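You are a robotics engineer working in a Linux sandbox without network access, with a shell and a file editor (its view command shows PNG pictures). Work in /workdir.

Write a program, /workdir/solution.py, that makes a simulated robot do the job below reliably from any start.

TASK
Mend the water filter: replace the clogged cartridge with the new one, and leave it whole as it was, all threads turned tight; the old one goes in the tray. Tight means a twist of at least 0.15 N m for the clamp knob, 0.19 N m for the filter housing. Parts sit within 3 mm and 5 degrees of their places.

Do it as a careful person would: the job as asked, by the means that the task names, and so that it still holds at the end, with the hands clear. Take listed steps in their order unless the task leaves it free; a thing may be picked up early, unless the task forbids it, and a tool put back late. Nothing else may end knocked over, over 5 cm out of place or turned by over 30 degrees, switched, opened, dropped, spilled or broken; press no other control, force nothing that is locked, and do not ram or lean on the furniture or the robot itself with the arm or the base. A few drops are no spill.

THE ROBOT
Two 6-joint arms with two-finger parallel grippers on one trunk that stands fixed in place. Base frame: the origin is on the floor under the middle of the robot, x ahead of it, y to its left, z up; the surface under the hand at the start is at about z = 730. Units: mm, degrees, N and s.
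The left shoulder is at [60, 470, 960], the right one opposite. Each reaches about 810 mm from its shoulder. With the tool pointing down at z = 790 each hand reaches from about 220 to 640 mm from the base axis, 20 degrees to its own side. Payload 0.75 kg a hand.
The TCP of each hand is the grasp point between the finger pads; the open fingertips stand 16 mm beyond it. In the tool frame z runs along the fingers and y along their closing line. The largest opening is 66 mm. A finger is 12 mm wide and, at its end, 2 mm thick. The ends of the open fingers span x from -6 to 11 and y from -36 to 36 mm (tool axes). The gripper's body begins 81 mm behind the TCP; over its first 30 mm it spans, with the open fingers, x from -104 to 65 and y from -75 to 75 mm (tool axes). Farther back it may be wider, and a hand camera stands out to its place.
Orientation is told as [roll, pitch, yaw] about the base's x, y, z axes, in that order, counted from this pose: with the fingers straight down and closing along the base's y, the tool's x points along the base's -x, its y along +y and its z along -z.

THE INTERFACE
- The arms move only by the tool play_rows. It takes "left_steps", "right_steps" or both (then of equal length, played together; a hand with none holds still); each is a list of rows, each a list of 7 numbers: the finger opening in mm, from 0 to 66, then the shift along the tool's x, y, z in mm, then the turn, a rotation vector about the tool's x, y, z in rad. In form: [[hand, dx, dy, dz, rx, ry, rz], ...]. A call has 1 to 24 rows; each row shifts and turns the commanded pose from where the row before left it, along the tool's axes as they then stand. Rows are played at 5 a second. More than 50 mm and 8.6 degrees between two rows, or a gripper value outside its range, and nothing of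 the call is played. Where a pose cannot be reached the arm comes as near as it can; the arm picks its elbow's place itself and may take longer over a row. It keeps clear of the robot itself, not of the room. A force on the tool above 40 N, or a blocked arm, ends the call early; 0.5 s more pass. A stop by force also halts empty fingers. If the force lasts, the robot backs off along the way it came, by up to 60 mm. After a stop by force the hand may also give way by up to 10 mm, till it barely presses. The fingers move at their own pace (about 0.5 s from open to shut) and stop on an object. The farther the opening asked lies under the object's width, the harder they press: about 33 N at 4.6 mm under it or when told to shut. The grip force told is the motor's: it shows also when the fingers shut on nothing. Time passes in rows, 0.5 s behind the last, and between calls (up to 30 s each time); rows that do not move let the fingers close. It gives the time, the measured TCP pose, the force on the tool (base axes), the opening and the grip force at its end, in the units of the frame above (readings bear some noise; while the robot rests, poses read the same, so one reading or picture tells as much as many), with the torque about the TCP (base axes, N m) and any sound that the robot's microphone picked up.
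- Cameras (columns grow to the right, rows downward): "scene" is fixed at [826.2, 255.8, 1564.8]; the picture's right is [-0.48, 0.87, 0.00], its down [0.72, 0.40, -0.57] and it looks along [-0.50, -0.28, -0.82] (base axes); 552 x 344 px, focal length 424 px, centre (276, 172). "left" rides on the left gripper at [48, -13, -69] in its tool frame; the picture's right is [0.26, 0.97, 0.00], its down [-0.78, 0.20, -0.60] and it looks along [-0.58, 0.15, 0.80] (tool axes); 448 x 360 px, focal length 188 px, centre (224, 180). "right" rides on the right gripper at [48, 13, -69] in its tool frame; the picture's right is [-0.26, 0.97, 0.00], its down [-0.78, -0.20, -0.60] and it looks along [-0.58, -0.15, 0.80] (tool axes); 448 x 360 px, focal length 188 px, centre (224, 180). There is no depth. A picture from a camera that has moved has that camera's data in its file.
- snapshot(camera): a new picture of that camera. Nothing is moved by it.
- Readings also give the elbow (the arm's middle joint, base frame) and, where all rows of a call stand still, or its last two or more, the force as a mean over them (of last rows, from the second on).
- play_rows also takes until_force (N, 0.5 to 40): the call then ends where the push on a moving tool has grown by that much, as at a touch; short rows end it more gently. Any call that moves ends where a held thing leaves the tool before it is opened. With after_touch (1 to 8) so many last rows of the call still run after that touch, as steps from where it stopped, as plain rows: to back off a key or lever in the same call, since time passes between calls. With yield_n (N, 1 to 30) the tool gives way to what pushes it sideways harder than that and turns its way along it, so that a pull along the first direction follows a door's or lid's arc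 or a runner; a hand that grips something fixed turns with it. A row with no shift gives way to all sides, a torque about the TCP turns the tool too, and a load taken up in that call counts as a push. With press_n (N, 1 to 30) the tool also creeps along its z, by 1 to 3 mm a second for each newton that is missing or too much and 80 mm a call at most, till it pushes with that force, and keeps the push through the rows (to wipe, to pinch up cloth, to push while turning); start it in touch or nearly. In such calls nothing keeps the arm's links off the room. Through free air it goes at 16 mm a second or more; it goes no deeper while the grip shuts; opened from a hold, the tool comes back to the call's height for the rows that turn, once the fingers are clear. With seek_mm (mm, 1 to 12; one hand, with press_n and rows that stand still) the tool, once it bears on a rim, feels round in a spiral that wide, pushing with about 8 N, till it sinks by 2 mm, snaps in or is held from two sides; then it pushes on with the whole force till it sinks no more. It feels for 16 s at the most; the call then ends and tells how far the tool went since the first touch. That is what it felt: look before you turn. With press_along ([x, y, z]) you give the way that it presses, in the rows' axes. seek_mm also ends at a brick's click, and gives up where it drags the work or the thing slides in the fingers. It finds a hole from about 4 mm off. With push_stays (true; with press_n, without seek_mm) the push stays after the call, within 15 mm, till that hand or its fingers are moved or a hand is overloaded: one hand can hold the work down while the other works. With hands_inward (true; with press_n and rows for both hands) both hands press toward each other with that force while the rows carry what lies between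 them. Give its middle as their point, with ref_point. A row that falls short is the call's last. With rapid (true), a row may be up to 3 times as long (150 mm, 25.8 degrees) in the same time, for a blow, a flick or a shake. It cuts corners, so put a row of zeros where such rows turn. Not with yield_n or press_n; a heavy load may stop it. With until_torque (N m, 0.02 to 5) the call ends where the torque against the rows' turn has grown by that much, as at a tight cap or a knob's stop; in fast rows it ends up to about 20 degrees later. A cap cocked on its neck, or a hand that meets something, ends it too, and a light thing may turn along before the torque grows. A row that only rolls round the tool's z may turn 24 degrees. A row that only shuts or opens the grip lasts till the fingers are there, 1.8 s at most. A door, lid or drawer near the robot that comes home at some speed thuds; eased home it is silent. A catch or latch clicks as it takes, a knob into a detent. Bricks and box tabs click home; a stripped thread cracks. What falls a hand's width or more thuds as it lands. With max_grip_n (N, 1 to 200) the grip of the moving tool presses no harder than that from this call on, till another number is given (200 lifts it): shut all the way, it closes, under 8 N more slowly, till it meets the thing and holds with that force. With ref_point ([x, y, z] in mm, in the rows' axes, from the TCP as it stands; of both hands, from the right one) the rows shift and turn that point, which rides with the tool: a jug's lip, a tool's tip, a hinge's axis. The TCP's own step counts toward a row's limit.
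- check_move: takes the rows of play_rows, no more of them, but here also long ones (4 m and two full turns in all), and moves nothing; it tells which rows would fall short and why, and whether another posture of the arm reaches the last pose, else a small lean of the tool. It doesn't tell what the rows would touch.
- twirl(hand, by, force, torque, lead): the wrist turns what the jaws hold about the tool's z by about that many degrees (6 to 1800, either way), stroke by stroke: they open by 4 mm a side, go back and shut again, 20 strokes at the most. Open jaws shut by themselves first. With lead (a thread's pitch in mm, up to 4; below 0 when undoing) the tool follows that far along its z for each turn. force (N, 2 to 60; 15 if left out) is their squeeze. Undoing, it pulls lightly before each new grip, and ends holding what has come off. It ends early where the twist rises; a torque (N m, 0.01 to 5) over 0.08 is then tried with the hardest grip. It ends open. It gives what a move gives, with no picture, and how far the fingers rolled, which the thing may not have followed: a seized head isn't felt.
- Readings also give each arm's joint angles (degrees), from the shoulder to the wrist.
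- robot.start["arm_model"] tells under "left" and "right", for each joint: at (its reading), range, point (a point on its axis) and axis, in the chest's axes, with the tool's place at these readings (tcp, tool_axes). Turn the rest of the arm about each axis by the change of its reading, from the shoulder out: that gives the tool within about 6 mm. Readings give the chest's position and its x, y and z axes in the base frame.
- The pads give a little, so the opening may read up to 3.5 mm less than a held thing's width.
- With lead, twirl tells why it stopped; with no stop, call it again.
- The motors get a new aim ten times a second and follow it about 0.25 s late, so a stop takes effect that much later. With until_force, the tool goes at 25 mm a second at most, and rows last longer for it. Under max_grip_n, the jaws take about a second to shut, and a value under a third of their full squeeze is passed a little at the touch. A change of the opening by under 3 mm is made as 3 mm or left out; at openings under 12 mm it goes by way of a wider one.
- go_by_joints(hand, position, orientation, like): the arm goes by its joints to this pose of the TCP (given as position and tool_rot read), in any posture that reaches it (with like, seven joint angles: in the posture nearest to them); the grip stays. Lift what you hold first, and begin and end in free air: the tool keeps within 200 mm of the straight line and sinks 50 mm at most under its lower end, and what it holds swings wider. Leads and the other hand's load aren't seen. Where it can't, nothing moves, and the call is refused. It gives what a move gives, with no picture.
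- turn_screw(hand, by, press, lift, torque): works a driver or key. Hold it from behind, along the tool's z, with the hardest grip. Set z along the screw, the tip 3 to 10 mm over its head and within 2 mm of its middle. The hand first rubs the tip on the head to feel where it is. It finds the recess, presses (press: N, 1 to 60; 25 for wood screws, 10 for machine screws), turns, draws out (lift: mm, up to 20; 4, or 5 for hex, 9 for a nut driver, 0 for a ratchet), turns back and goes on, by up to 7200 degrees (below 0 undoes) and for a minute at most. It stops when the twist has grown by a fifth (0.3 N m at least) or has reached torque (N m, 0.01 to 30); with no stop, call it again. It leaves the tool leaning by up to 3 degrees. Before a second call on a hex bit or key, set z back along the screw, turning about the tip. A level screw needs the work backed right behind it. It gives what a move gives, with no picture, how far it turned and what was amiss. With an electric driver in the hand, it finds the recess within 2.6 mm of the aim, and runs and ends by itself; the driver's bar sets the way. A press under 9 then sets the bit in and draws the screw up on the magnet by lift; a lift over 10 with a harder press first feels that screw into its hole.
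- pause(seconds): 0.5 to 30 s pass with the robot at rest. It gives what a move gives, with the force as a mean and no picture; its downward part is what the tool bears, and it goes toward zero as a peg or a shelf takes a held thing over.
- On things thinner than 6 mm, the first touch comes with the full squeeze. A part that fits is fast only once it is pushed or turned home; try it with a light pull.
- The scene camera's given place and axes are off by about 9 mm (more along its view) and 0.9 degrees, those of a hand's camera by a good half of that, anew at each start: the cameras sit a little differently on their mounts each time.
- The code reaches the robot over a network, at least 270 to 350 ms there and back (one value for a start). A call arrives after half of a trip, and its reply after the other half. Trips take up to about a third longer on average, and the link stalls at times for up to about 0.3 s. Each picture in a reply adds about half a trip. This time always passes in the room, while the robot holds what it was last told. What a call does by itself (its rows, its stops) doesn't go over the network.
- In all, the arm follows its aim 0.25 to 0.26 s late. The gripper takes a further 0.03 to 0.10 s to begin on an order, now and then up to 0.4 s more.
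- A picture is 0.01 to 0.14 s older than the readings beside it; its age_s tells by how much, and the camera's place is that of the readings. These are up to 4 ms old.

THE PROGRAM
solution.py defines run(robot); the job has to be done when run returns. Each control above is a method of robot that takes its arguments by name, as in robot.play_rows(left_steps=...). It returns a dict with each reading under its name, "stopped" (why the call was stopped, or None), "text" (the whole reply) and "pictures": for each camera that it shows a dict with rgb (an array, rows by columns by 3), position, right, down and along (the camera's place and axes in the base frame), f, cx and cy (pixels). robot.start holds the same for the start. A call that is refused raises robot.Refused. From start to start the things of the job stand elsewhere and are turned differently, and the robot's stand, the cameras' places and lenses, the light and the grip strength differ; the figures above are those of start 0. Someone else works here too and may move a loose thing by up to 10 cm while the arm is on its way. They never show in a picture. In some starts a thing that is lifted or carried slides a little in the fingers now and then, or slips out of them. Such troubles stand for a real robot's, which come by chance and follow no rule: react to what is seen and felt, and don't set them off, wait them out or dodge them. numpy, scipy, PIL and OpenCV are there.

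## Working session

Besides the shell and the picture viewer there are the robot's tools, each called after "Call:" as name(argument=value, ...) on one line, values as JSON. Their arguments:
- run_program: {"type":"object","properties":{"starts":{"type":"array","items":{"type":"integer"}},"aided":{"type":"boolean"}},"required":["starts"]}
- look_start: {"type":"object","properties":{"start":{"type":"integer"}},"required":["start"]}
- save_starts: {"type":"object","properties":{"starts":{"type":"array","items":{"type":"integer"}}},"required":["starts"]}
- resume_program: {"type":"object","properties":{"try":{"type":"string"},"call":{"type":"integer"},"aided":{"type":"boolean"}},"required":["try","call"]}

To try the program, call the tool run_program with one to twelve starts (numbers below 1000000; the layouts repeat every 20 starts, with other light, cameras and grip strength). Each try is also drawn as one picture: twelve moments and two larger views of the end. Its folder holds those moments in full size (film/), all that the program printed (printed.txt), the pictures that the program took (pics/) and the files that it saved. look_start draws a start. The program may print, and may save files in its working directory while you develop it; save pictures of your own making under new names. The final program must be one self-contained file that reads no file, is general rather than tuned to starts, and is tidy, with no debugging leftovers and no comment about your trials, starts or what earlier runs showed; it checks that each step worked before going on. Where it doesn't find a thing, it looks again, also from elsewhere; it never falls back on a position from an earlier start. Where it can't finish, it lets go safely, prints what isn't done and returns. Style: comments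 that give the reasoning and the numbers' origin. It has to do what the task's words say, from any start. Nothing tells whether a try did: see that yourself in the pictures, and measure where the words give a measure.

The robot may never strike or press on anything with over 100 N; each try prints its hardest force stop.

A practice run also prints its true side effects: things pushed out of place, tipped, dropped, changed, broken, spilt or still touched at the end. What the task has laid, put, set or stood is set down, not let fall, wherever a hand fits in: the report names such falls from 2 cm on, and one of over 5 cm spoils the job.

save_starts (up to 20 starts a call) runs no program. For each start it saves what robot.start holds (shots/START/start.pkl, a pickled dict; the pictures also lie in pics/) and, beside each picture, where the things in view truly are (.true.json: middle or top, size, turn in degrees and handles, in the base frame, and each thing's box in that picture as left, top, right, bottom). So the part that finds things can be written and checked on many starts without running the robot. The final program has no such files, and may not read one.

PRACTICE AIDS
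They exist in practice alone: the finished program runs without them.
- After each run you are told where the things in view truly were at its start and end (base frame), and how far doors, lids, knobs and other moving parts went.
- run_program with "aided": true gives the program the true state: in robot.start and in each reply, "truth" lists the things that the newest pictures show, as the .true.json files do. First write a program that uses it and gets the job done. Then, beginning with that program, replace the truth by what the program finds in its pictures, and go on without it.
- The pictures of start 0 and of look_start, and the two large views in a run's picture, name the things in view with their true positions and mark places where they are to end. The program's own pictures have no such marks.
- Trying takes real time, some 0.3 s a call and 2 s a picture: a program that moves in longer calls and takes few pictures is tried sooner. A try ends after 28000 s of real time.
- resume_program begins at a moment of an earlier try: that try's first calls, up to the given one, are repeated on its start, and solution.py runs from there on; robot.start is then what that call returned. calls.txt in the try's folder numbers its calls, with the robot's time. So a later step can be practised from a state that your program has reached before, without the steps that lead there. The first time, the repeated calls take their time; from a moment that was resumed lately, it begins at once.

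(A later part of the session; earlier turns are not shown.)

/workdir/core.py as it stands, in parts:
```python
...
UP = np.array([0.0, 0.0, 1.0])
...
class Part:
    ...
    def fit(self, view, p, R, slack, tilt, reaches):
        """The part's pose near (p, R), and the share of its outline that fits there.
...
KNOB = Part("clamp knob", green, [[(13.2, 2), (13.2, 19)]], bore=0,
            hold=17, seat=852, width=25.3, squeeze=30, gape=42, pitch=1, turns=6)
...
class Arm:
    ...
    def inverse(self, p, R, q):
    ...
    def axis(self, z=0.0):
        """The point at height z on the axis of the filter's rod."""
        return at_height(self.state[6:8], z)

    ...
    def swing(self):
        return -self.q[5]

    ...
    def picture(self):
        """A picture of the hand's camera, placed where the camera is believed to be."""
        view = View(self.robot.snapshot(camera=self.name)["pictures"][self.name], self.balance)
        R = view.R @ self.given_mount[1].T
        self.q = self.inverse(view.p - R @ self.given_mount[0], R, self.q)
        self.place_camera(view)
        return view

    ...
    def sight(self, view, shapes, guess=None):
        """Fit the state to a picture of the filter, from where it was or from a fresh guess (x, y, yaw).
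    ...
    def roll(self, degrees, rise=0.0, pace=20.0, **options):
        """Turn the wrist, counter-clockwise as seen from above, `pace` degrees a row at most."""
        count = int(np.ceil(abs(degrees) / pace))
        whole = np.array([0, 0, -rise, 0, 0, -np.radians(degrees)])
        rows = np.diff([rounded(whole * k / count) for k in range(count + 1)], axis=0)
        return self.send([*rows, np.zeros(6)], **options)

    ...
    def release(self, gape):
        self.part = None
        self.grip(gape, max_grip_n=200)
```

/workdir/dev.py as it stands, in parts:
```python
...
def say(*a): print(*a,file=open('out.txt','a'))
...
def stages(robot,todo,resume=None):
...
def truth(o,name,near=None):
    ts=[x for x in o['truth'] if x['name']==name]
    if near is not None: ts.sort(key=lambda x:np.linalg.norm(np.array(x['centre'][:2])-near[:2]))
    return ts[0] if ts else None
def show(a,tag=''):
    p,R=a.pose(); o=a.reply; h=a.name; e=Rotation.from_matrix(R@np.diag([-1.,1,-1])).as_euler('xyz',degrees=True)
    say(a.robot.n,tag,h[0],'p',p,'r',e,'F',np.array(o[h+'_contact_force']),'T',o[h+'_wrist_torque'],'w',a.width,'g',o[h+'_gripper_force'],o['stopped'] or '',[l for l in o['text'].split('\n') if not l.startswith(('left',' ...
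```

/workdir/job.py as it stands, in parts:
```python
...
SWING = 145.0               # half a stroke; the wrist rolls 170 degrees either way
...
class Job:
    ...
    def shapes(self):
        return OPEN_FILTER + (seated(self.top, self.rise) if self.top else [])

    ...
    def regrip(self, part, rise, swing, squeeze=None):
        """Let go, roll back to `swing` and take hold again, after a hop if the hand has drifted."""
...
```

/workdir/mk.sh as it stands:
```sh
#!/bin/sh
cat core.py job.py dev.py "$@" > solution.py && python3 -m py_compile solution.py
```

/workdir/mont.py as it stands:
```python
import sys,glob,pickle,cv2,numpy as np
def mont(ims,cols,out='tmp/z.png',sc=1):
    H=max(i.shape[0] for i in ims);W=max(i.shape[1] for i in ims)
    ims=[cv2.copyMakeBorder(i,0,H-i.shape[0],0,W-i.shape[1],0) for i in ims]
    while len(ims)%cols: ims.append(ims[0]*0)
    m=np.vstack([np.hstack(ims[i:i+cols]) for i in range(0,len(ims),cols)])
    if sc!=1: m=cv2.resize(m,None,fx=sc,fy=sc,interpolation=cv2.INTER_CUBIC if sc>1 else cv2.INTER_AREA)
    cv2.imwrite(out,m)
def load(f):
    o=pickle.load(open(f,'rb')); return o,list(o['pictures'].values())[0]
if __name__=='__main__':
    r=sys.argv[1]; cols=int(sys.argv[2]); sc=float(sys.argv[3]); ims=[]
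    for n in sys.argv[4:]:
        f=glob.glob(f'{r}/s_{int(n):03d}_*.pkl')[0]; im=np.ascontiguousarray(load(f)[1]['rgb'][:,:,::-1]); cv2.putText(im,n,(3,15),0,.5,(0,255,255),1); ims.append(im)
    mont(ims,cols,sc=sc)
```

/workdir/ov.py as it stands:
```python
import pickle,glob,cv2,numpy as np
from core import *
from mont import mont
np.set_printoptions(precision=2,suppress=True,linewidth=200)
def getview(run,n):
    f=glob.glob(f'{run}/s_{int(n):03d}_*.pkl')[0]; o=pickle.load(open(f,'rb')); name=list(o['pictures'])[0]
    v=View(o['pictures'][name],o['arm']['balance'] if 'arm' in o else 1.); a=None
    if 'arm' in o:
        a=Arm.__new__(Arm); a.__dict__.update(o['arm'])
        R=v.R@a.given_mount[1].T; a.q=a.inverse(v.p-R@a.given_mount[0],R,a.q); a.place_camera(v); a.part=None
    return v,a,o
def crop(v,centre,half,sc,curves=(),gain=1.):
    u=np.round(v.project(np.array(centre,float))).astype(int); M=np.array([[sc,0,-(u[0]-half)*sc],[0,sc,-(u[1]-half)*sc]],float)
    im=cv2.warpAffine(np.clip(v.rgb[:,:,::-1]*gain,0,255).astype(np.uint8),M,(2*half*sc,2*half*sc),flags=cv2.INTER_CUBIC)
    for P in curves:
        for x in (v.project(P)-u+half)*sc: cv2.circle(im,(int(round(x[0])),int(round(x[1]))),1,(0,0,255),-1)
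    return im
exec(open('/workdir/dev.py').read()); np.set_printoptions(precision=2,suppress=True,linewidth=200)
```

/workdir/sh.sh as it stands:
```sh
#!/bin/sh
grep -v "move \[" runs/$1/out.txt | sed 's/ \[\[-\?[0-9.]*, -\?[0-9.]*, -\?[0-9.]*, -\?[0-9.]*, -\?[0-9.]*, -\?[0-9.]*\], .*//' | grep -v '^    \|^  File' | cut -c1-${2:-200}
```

```bash
cd /workdir; ./sh.sh 022_start4 170 | sed -n '/===== j/,$p'; echo; ./sh.sh 022_start6 170 | sed -n '/===== i/,$p' | grep -v "creep to" | head -40
```

```text
===== j job.thread_onto_rod(FRESH,764); show(r); tr(log,"new cartrid
461 look True (155, 40, 161) [0.56, -0.49, -2.24, 0.84, -0.94, 3.58, 478.24, -138.92, -0.12]
   hold new cartridge share 0.47 [1.97, 0.73, 2.06] tilt [-0.4 -0.1 -0. ]
   creep blocked at 827.2 [[-0.0, -0.9, -0.7, 2.0], [0.3, -0.9, 0.3, 3.4], [-0.1, -0.6, 0.5, 3.0], [0.1, -0.6, 1.4, 4.1], [0.6, -0.4, 4.2, 11.3]]
   foot at 765.2 off [  0.7   0.1 827.2] (0, 0)
504  r p [ 478.2 -140.9  829.4] r [  0.1   0.6 -91.7] F [0.6 0.  1.9] T [-0.06, -0.22, 0.01] w 38.9 g 15.6  
   TRUE new cartridge [477.0, -135.0, 800.0] 96.0 0
508 look True (303, 131, 359) [0.54, -0.6, -2.34, 0.83, -0.97, 1.93, 478.4, -139.15, -0.05]
   TRUE new cartridge [477.0, -135.0, 800.0] 96.0 0
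STATE j call 509 t 765.5
===== k job.pick(r,PLATE)
   locate seal plate [320. -88. 754.] [322.7 -85.2 752.6] share 0.65
   locate seal plate [320.  -90.  752.6] [321.5 -87.4 751.4] share 0.60
   locate seal plate [320.  -90.  751.4] [321.1 -87.5 751.3] share 0.55
   creep to 751.9 worst [0.8 0.6 1.1 5. ] [[-0.1, 0.5, -1.1, 2.5], [0.8, 0.1, 0.4, 3.2], [0.2, 0.2, -0.1, 2.3], [0.5, 0.6, -0.2, 2.8], [-0.1, 0.4, 0.6, 5.0]]
   hold seal plate share 0.36 [0.92, 0.31, 2.35] tilt [-0.2  0.6  0. ]
   creep to 758.8 worst [1.2 1.6 1.2 4.7] [[0.1, -0.5, 1.2, -4.2], [-1.2, -0.5, -1.2, -4.4], [-0.6, -1.6, -0.5, -4.7]]
STATE k call 533 t 800.9
===== l job.thread_onto_rod(PLATE,836); show(r); tr(log,"seal plate"
538 look True (196, 51, 212) [0.55, -0.64, -2.34, 0.89, -0.98, 2.2, 478.65, -139.4, -0.16]
   hold seal plate share 0.16 [1.4, 0.3, 1.88] tilt [-0.1  0.  -0. ]
   creep blocked at 872.8 [[0.5, -0.1, -0.9, 2.7], [-0.2, -0.1, -0.8, 3.6], [-0.2, -0.2, 1.1, 4.3], [-0.1, -0.2, 4.0, 6.3], [0.8, -0.3, 6.8, 16.0]]
   foot at 851.8 off [  0.8   0.2 872.8] (0, 0)
   creep to 885.0 worst [1.  0.6 2.6 4.8] [[-0.8, -0.6, -0.4, -3.1], [-0.3, -0.2, -1.9, -4.8], [-0.1, -0.1, -2.6, -4.6], [1.0, -0.4, 0.2, -4.1]]
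556 look True (213, 63, 245) [0.56, -0.64, -2.4, 0.93, -0.98, 2.1, 478.48, -139.76, -0.14]
   hold seal plate share 0.12 [1.31, 0.27, 2.14] tilt [-0.3  0.4  0. ]
   creep blocked at 872.7 [[-0.6, -0.7, -3.4, 1.5], [-0.5, -0.6, -0.7, 2.0], [0.0, -0.4, 1.6, 3.0], [0.3, -0.0, 2.1, 3.3], [0.6, -0.3, 4.5, 15.6]]
   foot at 851.7 off [  0.6   0.2 872.7] (0, 0)
   creep to 883.7 worst [0.7 0.3 1.2 5. ] [[0.2, -0.3, -1.2, -4.6], [0.7, -0.3, -1.0, -3.4], [0.6, -0.1, -1.2, -4.7], [0.1, -0.2, -1.1, -5.0]]
567 look True (211, 61, 241) [0.57, -0.64, -2.45, 0.96, -0.98, 2.17, 478.36, -140.08, -0.14]
   hold seal plate share 0.13 [1.14, 0.34, 2.36] tilt [-0.2  0.3  0. ]
   creep blocked at 856.1 [[0.2, 0.1, 0.4, 3.5], [0.4, -0.1, 2.0, 3.4], [-0.4, 0.3, 0.3, 2.2], [-0.3, 0.4, 2.8, 3.9], [0.0, 0.4, 5.1, 9.8]]
   foot at 835.1 off [  1.    0.3 856.1] [1.2 0. ]
580  r p [ 479.2 -140.7  858.8] r [  0.4   0.4 -91.4] F [ 1.2 -0.3  1.4] T [0.07, -0.13, 0.04] w 22.7 g 33.4  
   TRUE seal plate [477.0, -135.0, 844.0] 140.0 0
   TRUE seal plate [477.0, -235.0, 844.0] -90.0 0
584 look True (261, 103, 290) [0.56, -0.63, -2.47, 0.96, -0.99, 2.45, 478.5, -140.04, -0.09]
   TRUE seal plate [477.0, -135.0, 844.0] 140.0 0
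   TRUE seal plate [477.0, -235.0, 844.0] -90.0 0
STATE l call 585 t 861.1
===== m job.pick(r,KNOB)
   locate clamp knob [ 324. -174.  750.] [ 327.7 -172.8  748. ] share 0.96
   locate clamp knob [ 324. -176.  748.] [ 326.5 -174.1  746.2] share 0.98
   locate clamp knob [ 324.  -176.   746.2] [ 325.8 -174.2  746.2] share 0.98
   creep blocked at 747.2 [[-0.5, -0.5, -0.2, 2.8], [-1.4, -0.4, 0.3, 3.4], [-0.1, 0.9, -0.6, 2.3], [-0.1, 0.7, 0.1, 2.7], [0.4, 0.3, 1.1, 8.5]]
   hold clamp knob share 0.46 [1.58, 0.67, 1.0] tilt [-0.  -0.1  0. ]
   creep to 756.7 worst [0.8 0.3 2.1 5.4] [[-0.8, 0.0, 1.1, -4.8], [0.5, 0.0, 2.1, -4.4], [0.1, 0.3, 0.9, -5.4]]
STATE m call 612 t 898.4
===== n job.thread_onto_rod(KNOB,858); show(r); tr(log,"clamp knob")
617 look True (190, 50, 206) [0.57, -0.64, -2.49, 1.0, -0.99, 2.47, 478.55, -140.2, -0.12]
   hold clamp knob share 0.44 [1.23, 0.34, 1.56] tilt [-0.3  0.4  0. ]
   creep blocked at 873.9 [[-0.6, 0.1, -1.8, 3.1], [-0.5, -0.0, 1.1, 6.5], [0.8, -0.1, 0.5, 1.6], [1.1, -0.2, -0.9, 4.1], [1.1, -0.2, 2.0, 7.6]]
   foot at 856.9 off [  1.    0.5 873.9] (0, 0)
627  r p [ 479.1 -140.9  875.7] r [  0.2  -0.  -91.8] F [-5.3 -4.6 -0.8] T [0.1, -0.07, 0.0] w 25.8 g 33.3  
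   TRUE clamp knob [477.0, -135.0, 867.0] 145.0 0
   TRUE clamp knob [477.0, -235.0, 861.0] -90.0 0
STATE n call 628 t 923.5

===== i job.pick(r,FRESH)
   locate new cartridge [322.  20. 795.] [324.3  22.  794. ] share 0.95
   locate new cartridge [250.  24. 794.] [248.4  24.9 793. ] share 0.47
   locate new cartridge [250.  24. 795.] [249.2  26.1 794.5] share 0.97
   locate new cartridge [246.   24.  794.5] [248.5  26.6 793.2] share 0.98
   locate new cartridge [246.   24.  793.2] [248.3  26.5 793. ] share 0.89
   hold new cartridge share 0.62 [2.42, -0.39, 1.67] tilt [ 0.   0.6 -0. ]
STATE i call 453 t 714.9
===== j job.thread_onto_rod(FRESH,764); show(r); tr(log,"new cartrid
458 look False (139, 20, 151) [0.42, -0.55, 0.93, 2.32, 1.4, 1.41, 476.94, -138.3, -0.37]
   hold new cartridge share 0.42 [2.41, -0.47, 3.29] tilt [ 0.1  0.2 -0. ]
470 look True (149, 31, 158) [0.49, -0.83, 0.94, 2.76, 2.32, 1.94, 475.51, -139.47, -1.05]
   hold new cartridge share 0.44 [2.31, -0.52, 3.36] tilt [-0.1 -0.  -0. ]
   creep blocked at 838.0 [[-0.0, -0.4, 0.0, 1.1], [0.0, -0.6, -0.2, 1.4], [0.2, -0.2, 1.0, 2.6], [0.5, -0.2, 0.3, 2.8], [0.6, -0.2, 3.0, 7.1]]
   foot at 776.0 off [  0.6   0.2 838. ] (0, 0)
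511 look True (159, 33, 204) [0.59, -0.83, 0.6, 2.75, 2.49, 0.66, 476.33, -139.12, -1.03]
   hold new cartridge share 0.32 [2.72, -0.42, 2.95] tilt [ 0.2 -0.9  0. ]
   creep blocked at 835.3 [[-0.4, -0.2, -0.9, 0.9], [-0.3, -0.1, -2.3, 1.8], [0.1, -0.2, 0.2, 5.3], [0.3, -0.1, 2.7, 6.7], [1.1, 0.8, 4.2, 9.6]]
   foot at 773.3 off [  0.4   1.3 835.3] (0, 0)
522 look True (162, 32, 197) [0.59, -0.81, 0.47, 2.67, 2.53, 0.76, 477.09, -139.33, -1.26]
   hold new cartridge share 0.33 [2.64, -0.5, 2.88] tilt [ 0.5  0.1 -0. ]
   creep blocked at 835.4 [[-1.2, 0.2, -1.2, 1.8], [-1.3, -0.1, -2.0, 2.0], [-1.0, 0.0, -1.9, 2.3], [-0.7, -0.3, -1.4, 7.3]]
   foot at 773.4 off [  0.8  -0.6 835.4] [1.2 0. ]
531 look True (163, 36, 202) [0.58, -0.81, 0.37, 2.61, 2.53, 0.8, 477.5, -139.53, -1.29]
   hold new cartridge share 0.26 [1.8, -0.85, 3.48] tilt [ 0.1  0.  -0. ]
   creep blocked at 833.3 [[-0.4, -0.2, -0.2, 2.7], [-0.5, -0.5, -0.3, 2.6], [-0.9, -0.1, 0.3, 1.5], [-0.8, -0.0, 1.3, 6.1], [1.0, 0.9, 1.9, 8.1]]
   foot at 771.3 off [  0.8   2.4 833.3] [0.6 1. ]
543 look False (165, 15, 191) [0.58, -0.81, 0.37, 2.61, 2.53, 0.8, 477.5, -139.53, -1.29]
   hold new cartridge share 0.34 [2.49, -0.71, 2.85] tilt [ 0.4  1.  -0. ]
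   creep blocked at 835.5 [[0.3, -1.0, -3.1, 0.7], [0.6, -0.7, -0.4, 2.8], [0.1, -0.9, 1.5, 1.1], [0.8, -0.4, 4.1, 5.1], [1.9, 0.2, 6.6, 7.7]]
   foot at 773.5 off [  0.8   2.4 835.5] [-0.6  1. ]
554 look False (165, 15, 198) [0.58, -0.81, 0.37, 2.61, 2.53, 0.8, 477.5, -139.53, -1.29]
   hold new cartridge share 0.30 [2.52, -0.86, 2.82] tilt [ 0.   1.7 -0. ]
   creep blocked at 832.5 [[2.0, -0.4, -4.7, 1.5], [1.6, -0.4, -6.7, 4.4], [1.5, -0.5, -4.8, 6.9], [1.3, -0.5, -2.8, 5.1], [1.2, -0.4, -1.6, 7.9]]
   foot at 770.5 off [ -0.    0.4 832.5] [-1.2  0. ]
564 look False (170, 11, 197) [0.58, -0.81, 0.37, 2.61, 2.53, 0.8, 477.5, -139.53, -1.29]
   hold new cartridge share 0.31 [2.8, -0.8, 2.73] tilt [0.9 0.  0.1]
   creep blocked at 834.0 [[0.7, 0.3, 3.3, 6.2], [-0.8, -1.3, -1.2, 2.3], [-1.0, -1.2, -1.0, 3.5], [-0.8, -1.1, 1.2, 6.1], [-0.6, -0.6, 2.5, 7.9]]
   foot at 772.0 off [ -0.7  -1.9 834. ] [-0.6 -1. ]
575 look False (163, 9, 188) [0.58, -0.81, 0.37, 2.61, 2.53, 0.8, 477.5, -139.53, -1.29]
```

```bash
cd /workdir && ./sh.sh 022_start1 190 | sed -n '/===== g/,$p' | head -20; grep "confirm" runs/022_start1/out.txt; ./sh.sh 022_start3 150 | sed -n '/===== i/,$p' | head; ./sh.sh 022_start6 150 | sed -n '/===== g/,/===== h/p'
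```

```text
===== g job.discard()
   tray room 68.0
   locate clogged cartridge [314.  18. 795.] [316.1  17.7 794.8] share 0.74
   locate clogged cartridge [314.   14.  794.8] [313.9  14.  796.6] share 0.70
   locate clogged cartridge [314.   14.  796.6] [314.5  13.9 797. ] share 0.68
   creep to 795.9 worst [2.  1.2 1.1 3.9] [[-0.3, 1.2, 0.3, 2.6], [0.3, 0.7, 0.2, 1.9], [-0.7, 0.2, -0.9, 3.0], [-0.7, -0.0, -0.5, 2.6], [-1.6, 1.0, -1.1, 2.3]]
   hold clogged cartridge share 0.28 [-2.03, 0.13, -0.05] tilt [-0.2  0.1  0.1]
   creep to 805.6 worst [1.1 0.4 2.9 5.2] [[-0.4, 0.4, -2.9, -3.9], [1.1, 0.4, -1.4, -4.5], [0.9, 0.2, -1.3, -5.2]]
   tray room 25.975197
   tray room 28.362797
   tray room 59.11939
   hold clogged cartridge share 0.26 [1.16, -0.09, 2.0] tilt [-1.4 -0.   0.4]
   creep blocked at 826.1 [[3.7, -6.5, 1.7, 10.3]]
   tray room 20.375198
   tray room 32.0
   tray room 51.54419
   hold clogged cartridge share 0.26 [1.9, 0.09, 1.84] tilt [-0.7 -0.6  0.2]
   creep blocked at 824.9 [[2.7, -5.1, 2.2, 8.8]]
   tray room 18.0
   tray room 28.362797
5 confirm False (134, 28, 149) [-0.58, -0.23, 1.06, 0.47, 0.41, 4.33, 532.08, -88.01, 4.63]
7 confirm True (151, 90, 190) [-0.28, -0.19, 1.04, 0.09, -1.98, 5.95, 526.22, -96.64, 2.42]
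9 confirm True (193, 119, 229) [0.09, -0.08, 1.08, -0.44, -0.91, 9.01, 531.32, -95.79, 3.36]
15 confirm True (318, 181, 332) [0.21, -0.05, -3.24, 1.04, 0.18, 3.69, 529.21, -105.32, 3.28]
17 confirm True (268, 132, 278) [0.21, -0.03, -3.16, 0.97, 0.22, 3.87, 528.99, -105.87, 3.18]
19 confirm True (371, 202, 388) [0.57, -0.25, -3.16, 0.66, 0.37, 5.1, 531.65, -104.64, 3.05]
===== i job.pick(r,FRESH)
   locate new cartridge [328.   8. 795.] [330.8   9.7 793.4] share 1.00
   locate new cartridge [394.   40.  793.4] [397.5  41.4 792.8] share 0.98
   locate new cartridge [396.  42. 795.] [397.3  43.4 794. ] share 0.98
   locate new cartridge [394.  38. 794.] [397.3  39.2 793. ] share 0.94
   locate new cartridge [396.  38. 793.] [397.4  39.4 793.1] share 0.86
   creep to 792.8 worst [2.  0.5 3.8 3. ] [[0.7, -0.2, 1.5, 3.0], [-0.7, -0.5, -1.4, 2.1], [-1.3, 0.1, -1.5, 2.1], [0.0, -0.5, 0.0, 2.6], [-0.6, 0.3, 
   hold new cartridge share 0.67 [-0.7, 0.68, -0.9] tilt [ 0.3 -0.4 -0.1]
   creep to 800.9 worst [1.3 0.3 2.  4.6] [[-0.4, -0.2, -1.9, -3.6], [-0.4, -0.3, -0.6, -4.5], [-1.3, -0.3, -2.0, -4.6]]
STATE i call 465 t 728.7
===== g job.discard()
   tray room 66.0
   locate clogged cartridge [316.  -2. 795.] [317.7  -2.7 794.6] share 0.83
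   locate clogged cartridge [318.   -2.  794.6] [317.1  -1.9 797.8] share 0.74
   locate clogged cartridge [316.   -2.  797.8] [317.4  -2.4 797.8] share 0.69
   creep to 795.0 worst [2.6 1.1 2.8 2.9] [[-1.5, 0.0, -1.0, 2.2], [0.2, -0.1, 0.5, 2.9], [-0.7, 0.6, -1.0, 2.2], [-1.6, 0.0, -1.0, 2.2], [-2.6, -1.1,
   hold clogged cartridge share 0.54 [-2.14, 0.07, -3.94] tilt [ 0.5 -0.3 -0. ]
   creep to 810.0 worst [2.  0.9 2.9 5.3] [[-0.3, -0.2, -2.9, -2.5], [0.3, -0.9, -1.6, -4.6], [2.0, -0.4, 1.5, -5.3]]
   tray room 56.34419
   hold clogged cartridge share 0.43 [-1.7, -0.27, 0.28] tilt [-0.1  0.1  0. ]
   creep blocked at 806.6 [[0.6, -0.8, 1.3, 3.3], [0.6, -0.7, 0.9, 1.9], [1.6, -0.5, 3.7, 7.0], [3.1, -0.3, 6.1, 12.4]]
   tray room 36.0
   tray room 6.0
   tray room 40.0
   tray room 66.0
   hold clogged cartridge share 0.44 [-2.05, -0.09, 1.13] tilt [ 0.1 -0.6  0. ]
   creep blocked at 805.6 [[0.4, -1.8, 0.7, 1.9], [-0.2, -1.3, 0.9, 5.5], [0.2, -1.3, 3.8, 8.4]]
   locate clogged cartridge [480. 162. 796.] [482.1 162.1 797.9] share 0.92
   in tray by 68.0
STATE g call 376 t 598.1
===== h job.fetch_new()
```

```bash
cd /workdir && sed -n '/^36[89] \|^37. \|^38[0-5] /p' runs/022_start1/calls.log | cut -c1-150; python3 - <<'E'
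from ov import *
import glob
for f in sorted(glob.glob('runs/022_start1/s_3[6-9]*_left.pkl'))[:8]:
    o=pickle.load(open(f,'rb')); print(f[-12:],[(t['name'][:7],t['centre'],t['tilt']) for t in o['truth'] if t['name'] in('clogged cartridge','tray')],o['last']['left_position'],o['arm']['state'][:6])
E
grep -A12 "tray room 59" runs/022_start1/out.txt | grep move | head -4 | cut -c1-150
```

```text
368 snap left
369 play_ l t=594 p=[316.3,18.6,788.5] r=[1.2,-13.8,-60.7] F=[-0.9,1.1,-3.9] T=[-0.09,-0.03,0.03] w=38.1 g=15.1  
370 play_ l t=595 p=[317.1,17.3,793.0] r=[1.2,-14.3,-60.7] F=[0.2,-0.7,-4.5] T=[-0.18,-0.15,-0.03] w=38.1 g=15.4  
371 play_ l t=596 p=[316.8,17.4,796.1] r=[1.2,-14.2,-60.6] F=[-0.3,-0.6,-5.2] T=[-0.15,-0.15,-0.03] w=38.1 g=15.3  
372 play_ l t=600 p=[316.5,17.8,874.9] r=[1.2,-14.1,-60.6] F=[-0.6,0.5,-5.5] T=[-0.14,-0.16,-0.04] w=37.8 g=14.9  
373 play_ l t=605 p=[472.3,203.7,953.2] r=[-0.6,-2.2,-32.1] F=[-8.5,5.3,-2.8] T=[-0.15,-0.18,0.03] w=37.8 g=14.8  
374 play_ l t=608 p=[507.9,245.3,970.4] r=[0.2,0.5,-25.8] F=[-10.9,5.2,-3.3] T=[-0.13,-0.13,-0.03] w=37.8 g=14.7  
375 snap left
376 play_ l t=612 p=[422.0,248.5,973.4] r=[0.1,0.0,-30.6] F=[8.7,-4.6,0.6] T=[0.07,0.17,-0.03] w=37.8 g=14.8  
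377 snap left
378 play_ l t=616 p=[503.9,345.3,969.2] r=[-0.2,0.6,-14.9] F=[-10.1,2.8,-2.4] T=[-0.05,-0.21,0.01] w=37.8 g=13.8  
379 snap left
380 play_ l t=621 p=[541.5,218.0,875.3] r=[0.2,-14.4,-26.9] F=[-8.6,4.3,-0.2] T=[0.07,0.2,0.01] w=37.8 g=14.6  
381 play_ l t=623 p=[540.3,217.1,820.5] r=[0.0,-14.2,-26.7] F=[0.3,-0.9,2.5] T=[0.05,0.21,0.02] w=37.8 g=14.2  
382 snap left
383 play_ l t=626 p=[549.2,210.3,820.6] r=[-0.1,-16.3,-27.0] F=[-7.2,3.7,13.2] T=[0.02,0.25,0.03] w=37.8 g=14.5  
384 play_ l t=627 p=[545.4,212.3,819.4] r=[0.1,-15.0,-27.1] F=[-1.0,-0.6,10.3] T=[-0.19,-0.18,0.02] w=37.9 g=15.2  
385 play_ l t=628 p=[543.8,210.5,819.0] r=[-0.8,-14.9,-26.7] F=[1.5,-1.0,0.8] T=[0.18,0.1,-0.01] w=37.9 g=15.2  
368_left.pkl [('clogged', [314.0, 14.0, 766.0], 0), ('tray', [550.0, 220.0, 746.0], 0)] [316.2, 17.4, 787.9] [ 0.09 -0.08  1.08 -0.44 -0.91  9.01]
375_left.pkl [('clogged', [494.0, 248.0, 921.0], 15), ('tray', [550.0, 220.0, 746.0], 0)] [507.9, 245.3, 970.4] [ 0.09 -0.08  1.08 -0.44 -0.91  9.01]
377_left.pkl [('clogged', [408.0, 252.0, 924.0], 14), ('tray', [550.0, 220.0, 746.0], 0)] [422.0, 248.5, 973.4] [ 0.09 -0.08  1.08 -0.44 -0.91  9.01]
379_left.pkl [('clogged', [489.0, 346.0, 920.0], 15), ('tray', [550.0, 220.0, 746.0], 0)] [503.9, 345.3, 969.2] [ 0.09 -0.08  1.08 -0.44 -0.91  9.01]
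382_left.pkl [('clogged', [538.0, 215.0, 771.0], 2), ('tray', [550.0, 220.0, 746.0], 0)] [540.3, 217.1, 820.5] [ 0.09 -0.08  1.08 -0.44 -0.91  9.01]
388_left.pkl [('clogged', [483.0, 247.0, 924.0], 19), ('tray', [550.0, 220.0, 746.0], 0)] [498.4, 242.0, 970.7] [ 0.09 -0.08  1.08 -0.44 -0.91  9.01]
390_left.pkl [('clogged', [398.0, 252.0, 926.0], 18), ('tray', [550.0, 220.0, 746.0], 0)] [413.5, 247.2, 973.4] [ 0.09 -0.08  1.08 -0.44 -0.91  9.01]
392_left.pkl [('clogged', [478.0, 346.0, 919.0], 20), ('tray', [550.0, 220.0, 746.0], 0)] [495.0, 343.2, 966.2] [ 0.09 -0.08  1.08 -0.44 -0.91  9.01]
   move [38.0, -124.0, -94.0] err [ 0.2 -3.3  0.3] [-0.07, 0.08, -0.1, -0.94, 0.18, 0.03] [ 1.  1. -1. -1. -1.  1.]
   move [1.0, 3.0, -54.0] err [-0.5 -4.3 -1. ] [-0.16, -0.03, -0.15, -1.11, 0.14, -0.15] [ 1.  1.  1. -1. -1.  1.]
   move [5.0, 2.0, -16.0] err [ 7.9 -6.4 16.4] [-0.19, 1.26, 0.77, -1.85, 0.05, 0.55] [ 1.  1. -1. -1. -1.  1.]
   move [0.0, 0.0, 56.0] err [-2.8 -2.7 -5. ] [-0.01, -0.29, -0.39, -0.91, -0.1, -0.04] [ 0. -1. -1. -1.  1.  1.]
```

```bash
cd /workdir && python3 mont.py runs/022_start1 3 0.9 368 375 382
```

```text
(no output)
```

View /workdir/tmp/z.png

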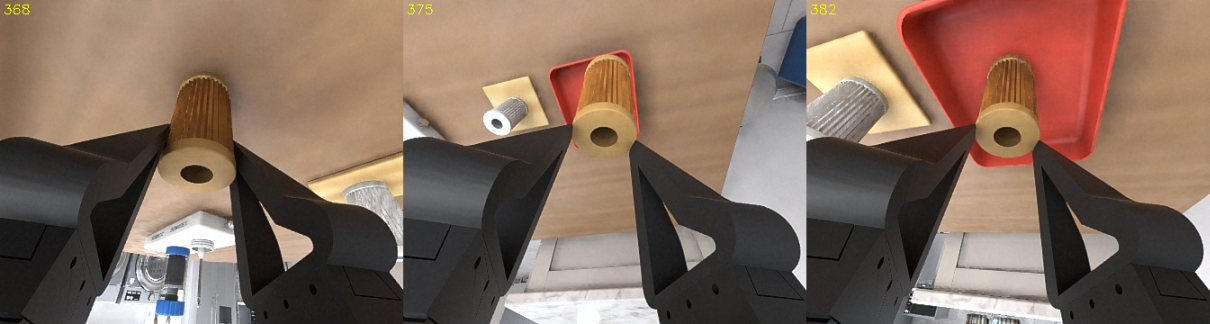

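```bash
cd /workdir
cat > x.py <<'E'
T='''
def ty(name):
    o=log.snapshot(camera='right'); t=truth(o,name,r.axis()); return t and (t['centre'],t['yaw'])
def fitrise(part,rise):
    v=r.picture(); r.sight(v,job.shapes()); g=r.axis(part.seat+part.hold+rise); pl,_,sh=part.fit(v,g,np.eye(3),3.,.3,(6,4,2,2)); say('   fit',np.round(pl-g+UP*rise,2).tolist(),'%.2f'%sh)
job.top=KNOB
for k in range(7):
    job.regrip(KNOB,6-k*.805,SWING,8); show(r,'gripped')
    r.roll(-290,rise=-.8); show(r,'stroke %d'%k)
    if k in(0,6): say(ty('clamp knob'))
r.release(42); r.roll(SWING-r.swing()); job.rise=.4; fitrise(KNOB,.4); job.regrip(KNOB,.3,SWING,8)
'''
U='''
def ty(name):
    o=log.snapshot(camera='right'); t=truth(o,name,r.axis()); return t and (t['centre'],t['yaw'])
for k in range(14):
    r.roll(-20,pace=5); say(k,'swing %.1f'%r.swing(),'T',r.twist,'w',r.width,'lag %.2f'%(r.inverse(*r.command,r.q)-r.q)[5],r.reply.get('heard'),ty('clamp knob') if k>3 else '')
'''
def run(robot):
    stages(robot,[('o',T),('p',U)],resume='022_start4/state_n.pkl')
E
./mk.sh x.py
```

```text
(no output)
```

Call:
resume_program(try="022_start4", call=628, aided=true)

```text
start 4: the program ran to its end; ended at 1049 s after 67 calls; force stops 0; side effects: filter knob is still touched; picture: runs/023_start4/film.png
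truly, at the start (base frame, mm): water filter base middle [490.0, -105.0, 828.0], turned -90.0 degrees; new cartridge middle [475.0, 120.0, 774.0], turned -90.0 degrees; seal plate middle [490.0, -28.0, 844.0], turned -90.0 degrees; carbon block middle [490.0, -128.0, 800.0], turned -90.0 degrees; seal plate middle [490.0, -128.0, 844.0], turned -90.0 degrees; filter housing middle [490.0, -28.0, 824.0], turned -90.0 degrees; filter housing middle [490.0, -128.0, 824.0], turned -90.0 degrees; clogged cartridge middle [490.0, -28.0, 800.0], turned -90.0 degrees; filter scrap top [500.0, 290.0, 734.0], turned -94.0 degrees; cartridge board middle [475.0, 120.0, 734.0], turned -90.0 degrees; tray middle [500.0, 290.0, 746.0], turned -94.0 degrees
truly, at the end (base frame, mm): water filter base middle [473.0, -214.0, 828.0], turned -88.0 degrees; new cartridge middle [469.0, -137.0, 800.0], turned 99.0 degrees; seal plate middle [470.0, -137.0, 844.0], turned 142.0 degrees; carbon block middle [474.0, -237.0, 800.0], turned -88.0 degrees; seal plate middle [474.0, -237.0, 844.0], turned -88.0 degrees; clamp knob middle [470.0, -137.0, 861.0], turned 144.0 degrees; filter housing middle [329.0, -328.0, 790.0], turned -169.0 degrees; filter housing middle [474.0, -237.0, 824.0], turned -88.0 degrees; clogged cartridge middle [483.0, 286.0, 770.0], turned -31.0 degrees; filter scrap top [500.0, 290.0, 734.0], turned -94.0 degrees; cartridge board middle [475.0, 120.0, 734.0], turned -90.0 degrees; tray middle [500.0, 290.0, 746.0], turned -94.0 degrees
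line 700, in roll
    return self.send([*rows, np.zeros(6)], **options)
           ~~~~~~~~~^^^^^^^^^^^^^^^^^^^^^^^^^^^^^^^^^
  File "solution.py", line 606, in send
    raise Lost("the %s slipped out of the %s hand" % (name, self.name))
<run_path>.Lost: the clamp knob slipped out of the right hand
```

```bash
cd /workdir; ./sh.sh 023_start4 170 | grep -v look
```

```text
===== o 
def ty(name):
   off [-0.4  0.6  2.1]
632 gripped r p [ 479.8 -140.6  876.8] r [   0.1    0.4 -175.9] F [-0.8 -1.   0.6] T [0.11, -0.01, -0.01] w 25.5 g 5.4  
633 stroke 0 r p [ 479.4 -140.   876. ] r [   0.3    0.2 -105. ] F [-1.1 -0.4 -0.3] T [0.04, -0.08, 0.04] w 25.5 g 4.5  
([477.0, -135.0, 867.0], -141.0)
   off [-1.2  0.7  1.1]
638 gripped r p [ 479.3 -141.1  874. ] r [   0.1    0.4 -176. ] F [4.4 3.6 1.1] T [-0.12, 0.05, 0.0] w 25.2 g 9.3  
639 stroke 1 r p [ 479.3 -141.1  873.5] r [   0.4   -0.2 -105.6] F [ 0.5 -0.5  0.2] T [0.02, 0.11, 0.03] w 25.2 g 8.8  
   off [-1.1  0.8  1.2]
643 gripped r p [ 479.8 -140.6  874.1] r [   0.1    0.4 -175.7] F [1.9 1.2 0.6] T [-0.08, 0.11, 0.02] w 25.2 g 8.7  
644 stroke 2 r p [ 479.3 -140.3  873.7] r [   0.4   -0.  -105.4] F [-4.8 -3.6  0.5] T [0.0, -0.1, 0.05] w 25.2 g 9.3  
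   off [-1.   1.   1.5]
648 gripped r p [ 479.9 -140.7  873.7] r [   0.3    0.5 -175.9] F [1.7 1.1 1.3] T [-0.1, 0.06, 0.02] w 25.2 g 8.5  
649 stroke 3 r p [ 479.4 -140.6  873.1] r [   0.4   -0.1 -105.4] F [ 0.7  0.5 -0.4] T [-0.02, 0.07, 0.06] w 25.2 g 8.8  
   off [-1.1  0.7  1.7]
653 gripped r p [ 479.8 -140.9  872.9] r [   0.1    0.4 -176. ] F [2.  1.1 1.8] T [-0.06, 0.07, -0.02] w 25.2 g 8.1  
654 stroke 4 r p [ 479.5 -141.   872.5] r [   0.5   -0.1 -105.5] F [-2.5 -1.4 -0.3] T [0.06, -0.16, 0.05] w 25.2 g 8.1  
   off [-1.4  0.7  1.3]
658 gripped r p [ 479.4 -140.9  871.7] r [   0.1    0.4 -175.9] F [2.4 1.6 0.6] T [-0.04, 0.13, 0.02] w 25.2 g 8.5  
659 stroke 5 r p [ 479.6 -141.   871.4] r [   0.4   -0.2 -105.4] F [0.4 0.  0.8] T [0.04, -0.02, 0.02] w 25.2 g 9.6  
   off [-1.3  0.7  1.7]
663 gripped r p [ 479.7 -140.9  871.4] r [   0.2    0.3 -175.9] F [2.4 1.1 1.5] T [-0.09, 0.14, 0.05] w 25.2 g 8.8  
664 stroke 6 r p [ 479.7 -141.   871.1] r [   0.5   -0.1 -105.4] F [-1.7 -1.4 -0.1] T [-0.06, -0.12, 0.05] w 25.2 g 9.4  
([477.0, -135.0, 862.0], -70.0)
   fit [-0.11, -0.02, 0.31] 0.77
   off [-1.5  0.8  1.4]
STATE o call 672 t 1018.1
===== p 
def ty(name):
0 swing 125.8 T 0.02 w 25.2 lag 0.79 None 
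1 swing 105.6 T 0.07 w 25.2 lag 0.62 None 
2 swing 85.7 T 0.03 w 25.2 lag 0.71 None 
3 swing 65.9 T 0.02 w 25.2 lag 0.87 None 
4 swing 46.1 T 0.03 w 25.2 lag 1.04 None ([477.0, -135.0, 862.0], -168.0)
5 swing 25.9 T 0.01 w 25.2 lag 0.86 None ([477.0, -135.0, 861.0], 172.0)
6 swing 6.4 T 0.14 w 25.2 lag 1.36 None ([477.0, -135.0, 861.0], 153.0)
7 swing -13.6 T 0.16 w 26.0 lag 1.32 None ([477.0, -135.0, 861.0], 143.0)
8 swing -34.0 T 0.06 w 25.8 lag 0.96 None ([477.0, -135.0, 861.0], 142.0)
9 swing -53.5 T 0.15 w 26.0 lag 1.43 None ([477.0, -135.0, 861.0], 142.0)
10 swing -74.0 T 0.11 w 25.2 lag 0.96 None ([477.0, -135.0, 861.0], 142.0)
11 swing -93.7 T 0.14 w 22.4 lag 1.20 None ([477.0, -135.0, 861.0], 142.0)
12 swing -113.6 T 0.15 w 18.2 lag 1.28 None ([474.0, -136.0, 861.0], 143.0)
Traceback (most recent call last):
<run_path>.Lost: the clamp knob slipped out of the right hand
```

```bash
cd /workdir && ls && wc -l core.py job.py dev.py x.py && cat mk.sh sh.sh
```

```text
__pycache__
an1.py
an10.py
an11.py
an12.py
an13.py
an14.py
an15.py
an16.py
an17.py
an2.py
an3.py
an4.py
an5.py
an6.py
an7.py
an8.py
an9.py
core.py
core_old.py
dev.py
e1.py
e10.py
e11.py
e2.py
e3.py
e4.py
e5.py
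e6.py
e7.py
e8.py
e9.py
e_common.py
job.py
kin.py
lib0.py
mk.sh
mont.py
ov.py
pics
runs
sh.sh
shots
solution.py
start0
tmp
vis0.py
x.py
  718 core.py
  355 job.py
   60 dev.py
   20 x.py
 1153 total
#!/bin/sh
cat core.py job.py dev.py "$@" > solution.py && python3 -m py_compile solution.py
#!/bin/sh
grep -v "move \[" runs/$1/out.txt | sed 's/ \[\[-\?[0-9.]*, -\?[0-9.]*, -\?[0-9.]*, -\?[0-9.]*, -\?[0-9.]*, -\?[0-9.]*\], .*//' | grep -v '^    \|^  File' | cut -c1-${2:-200}
```

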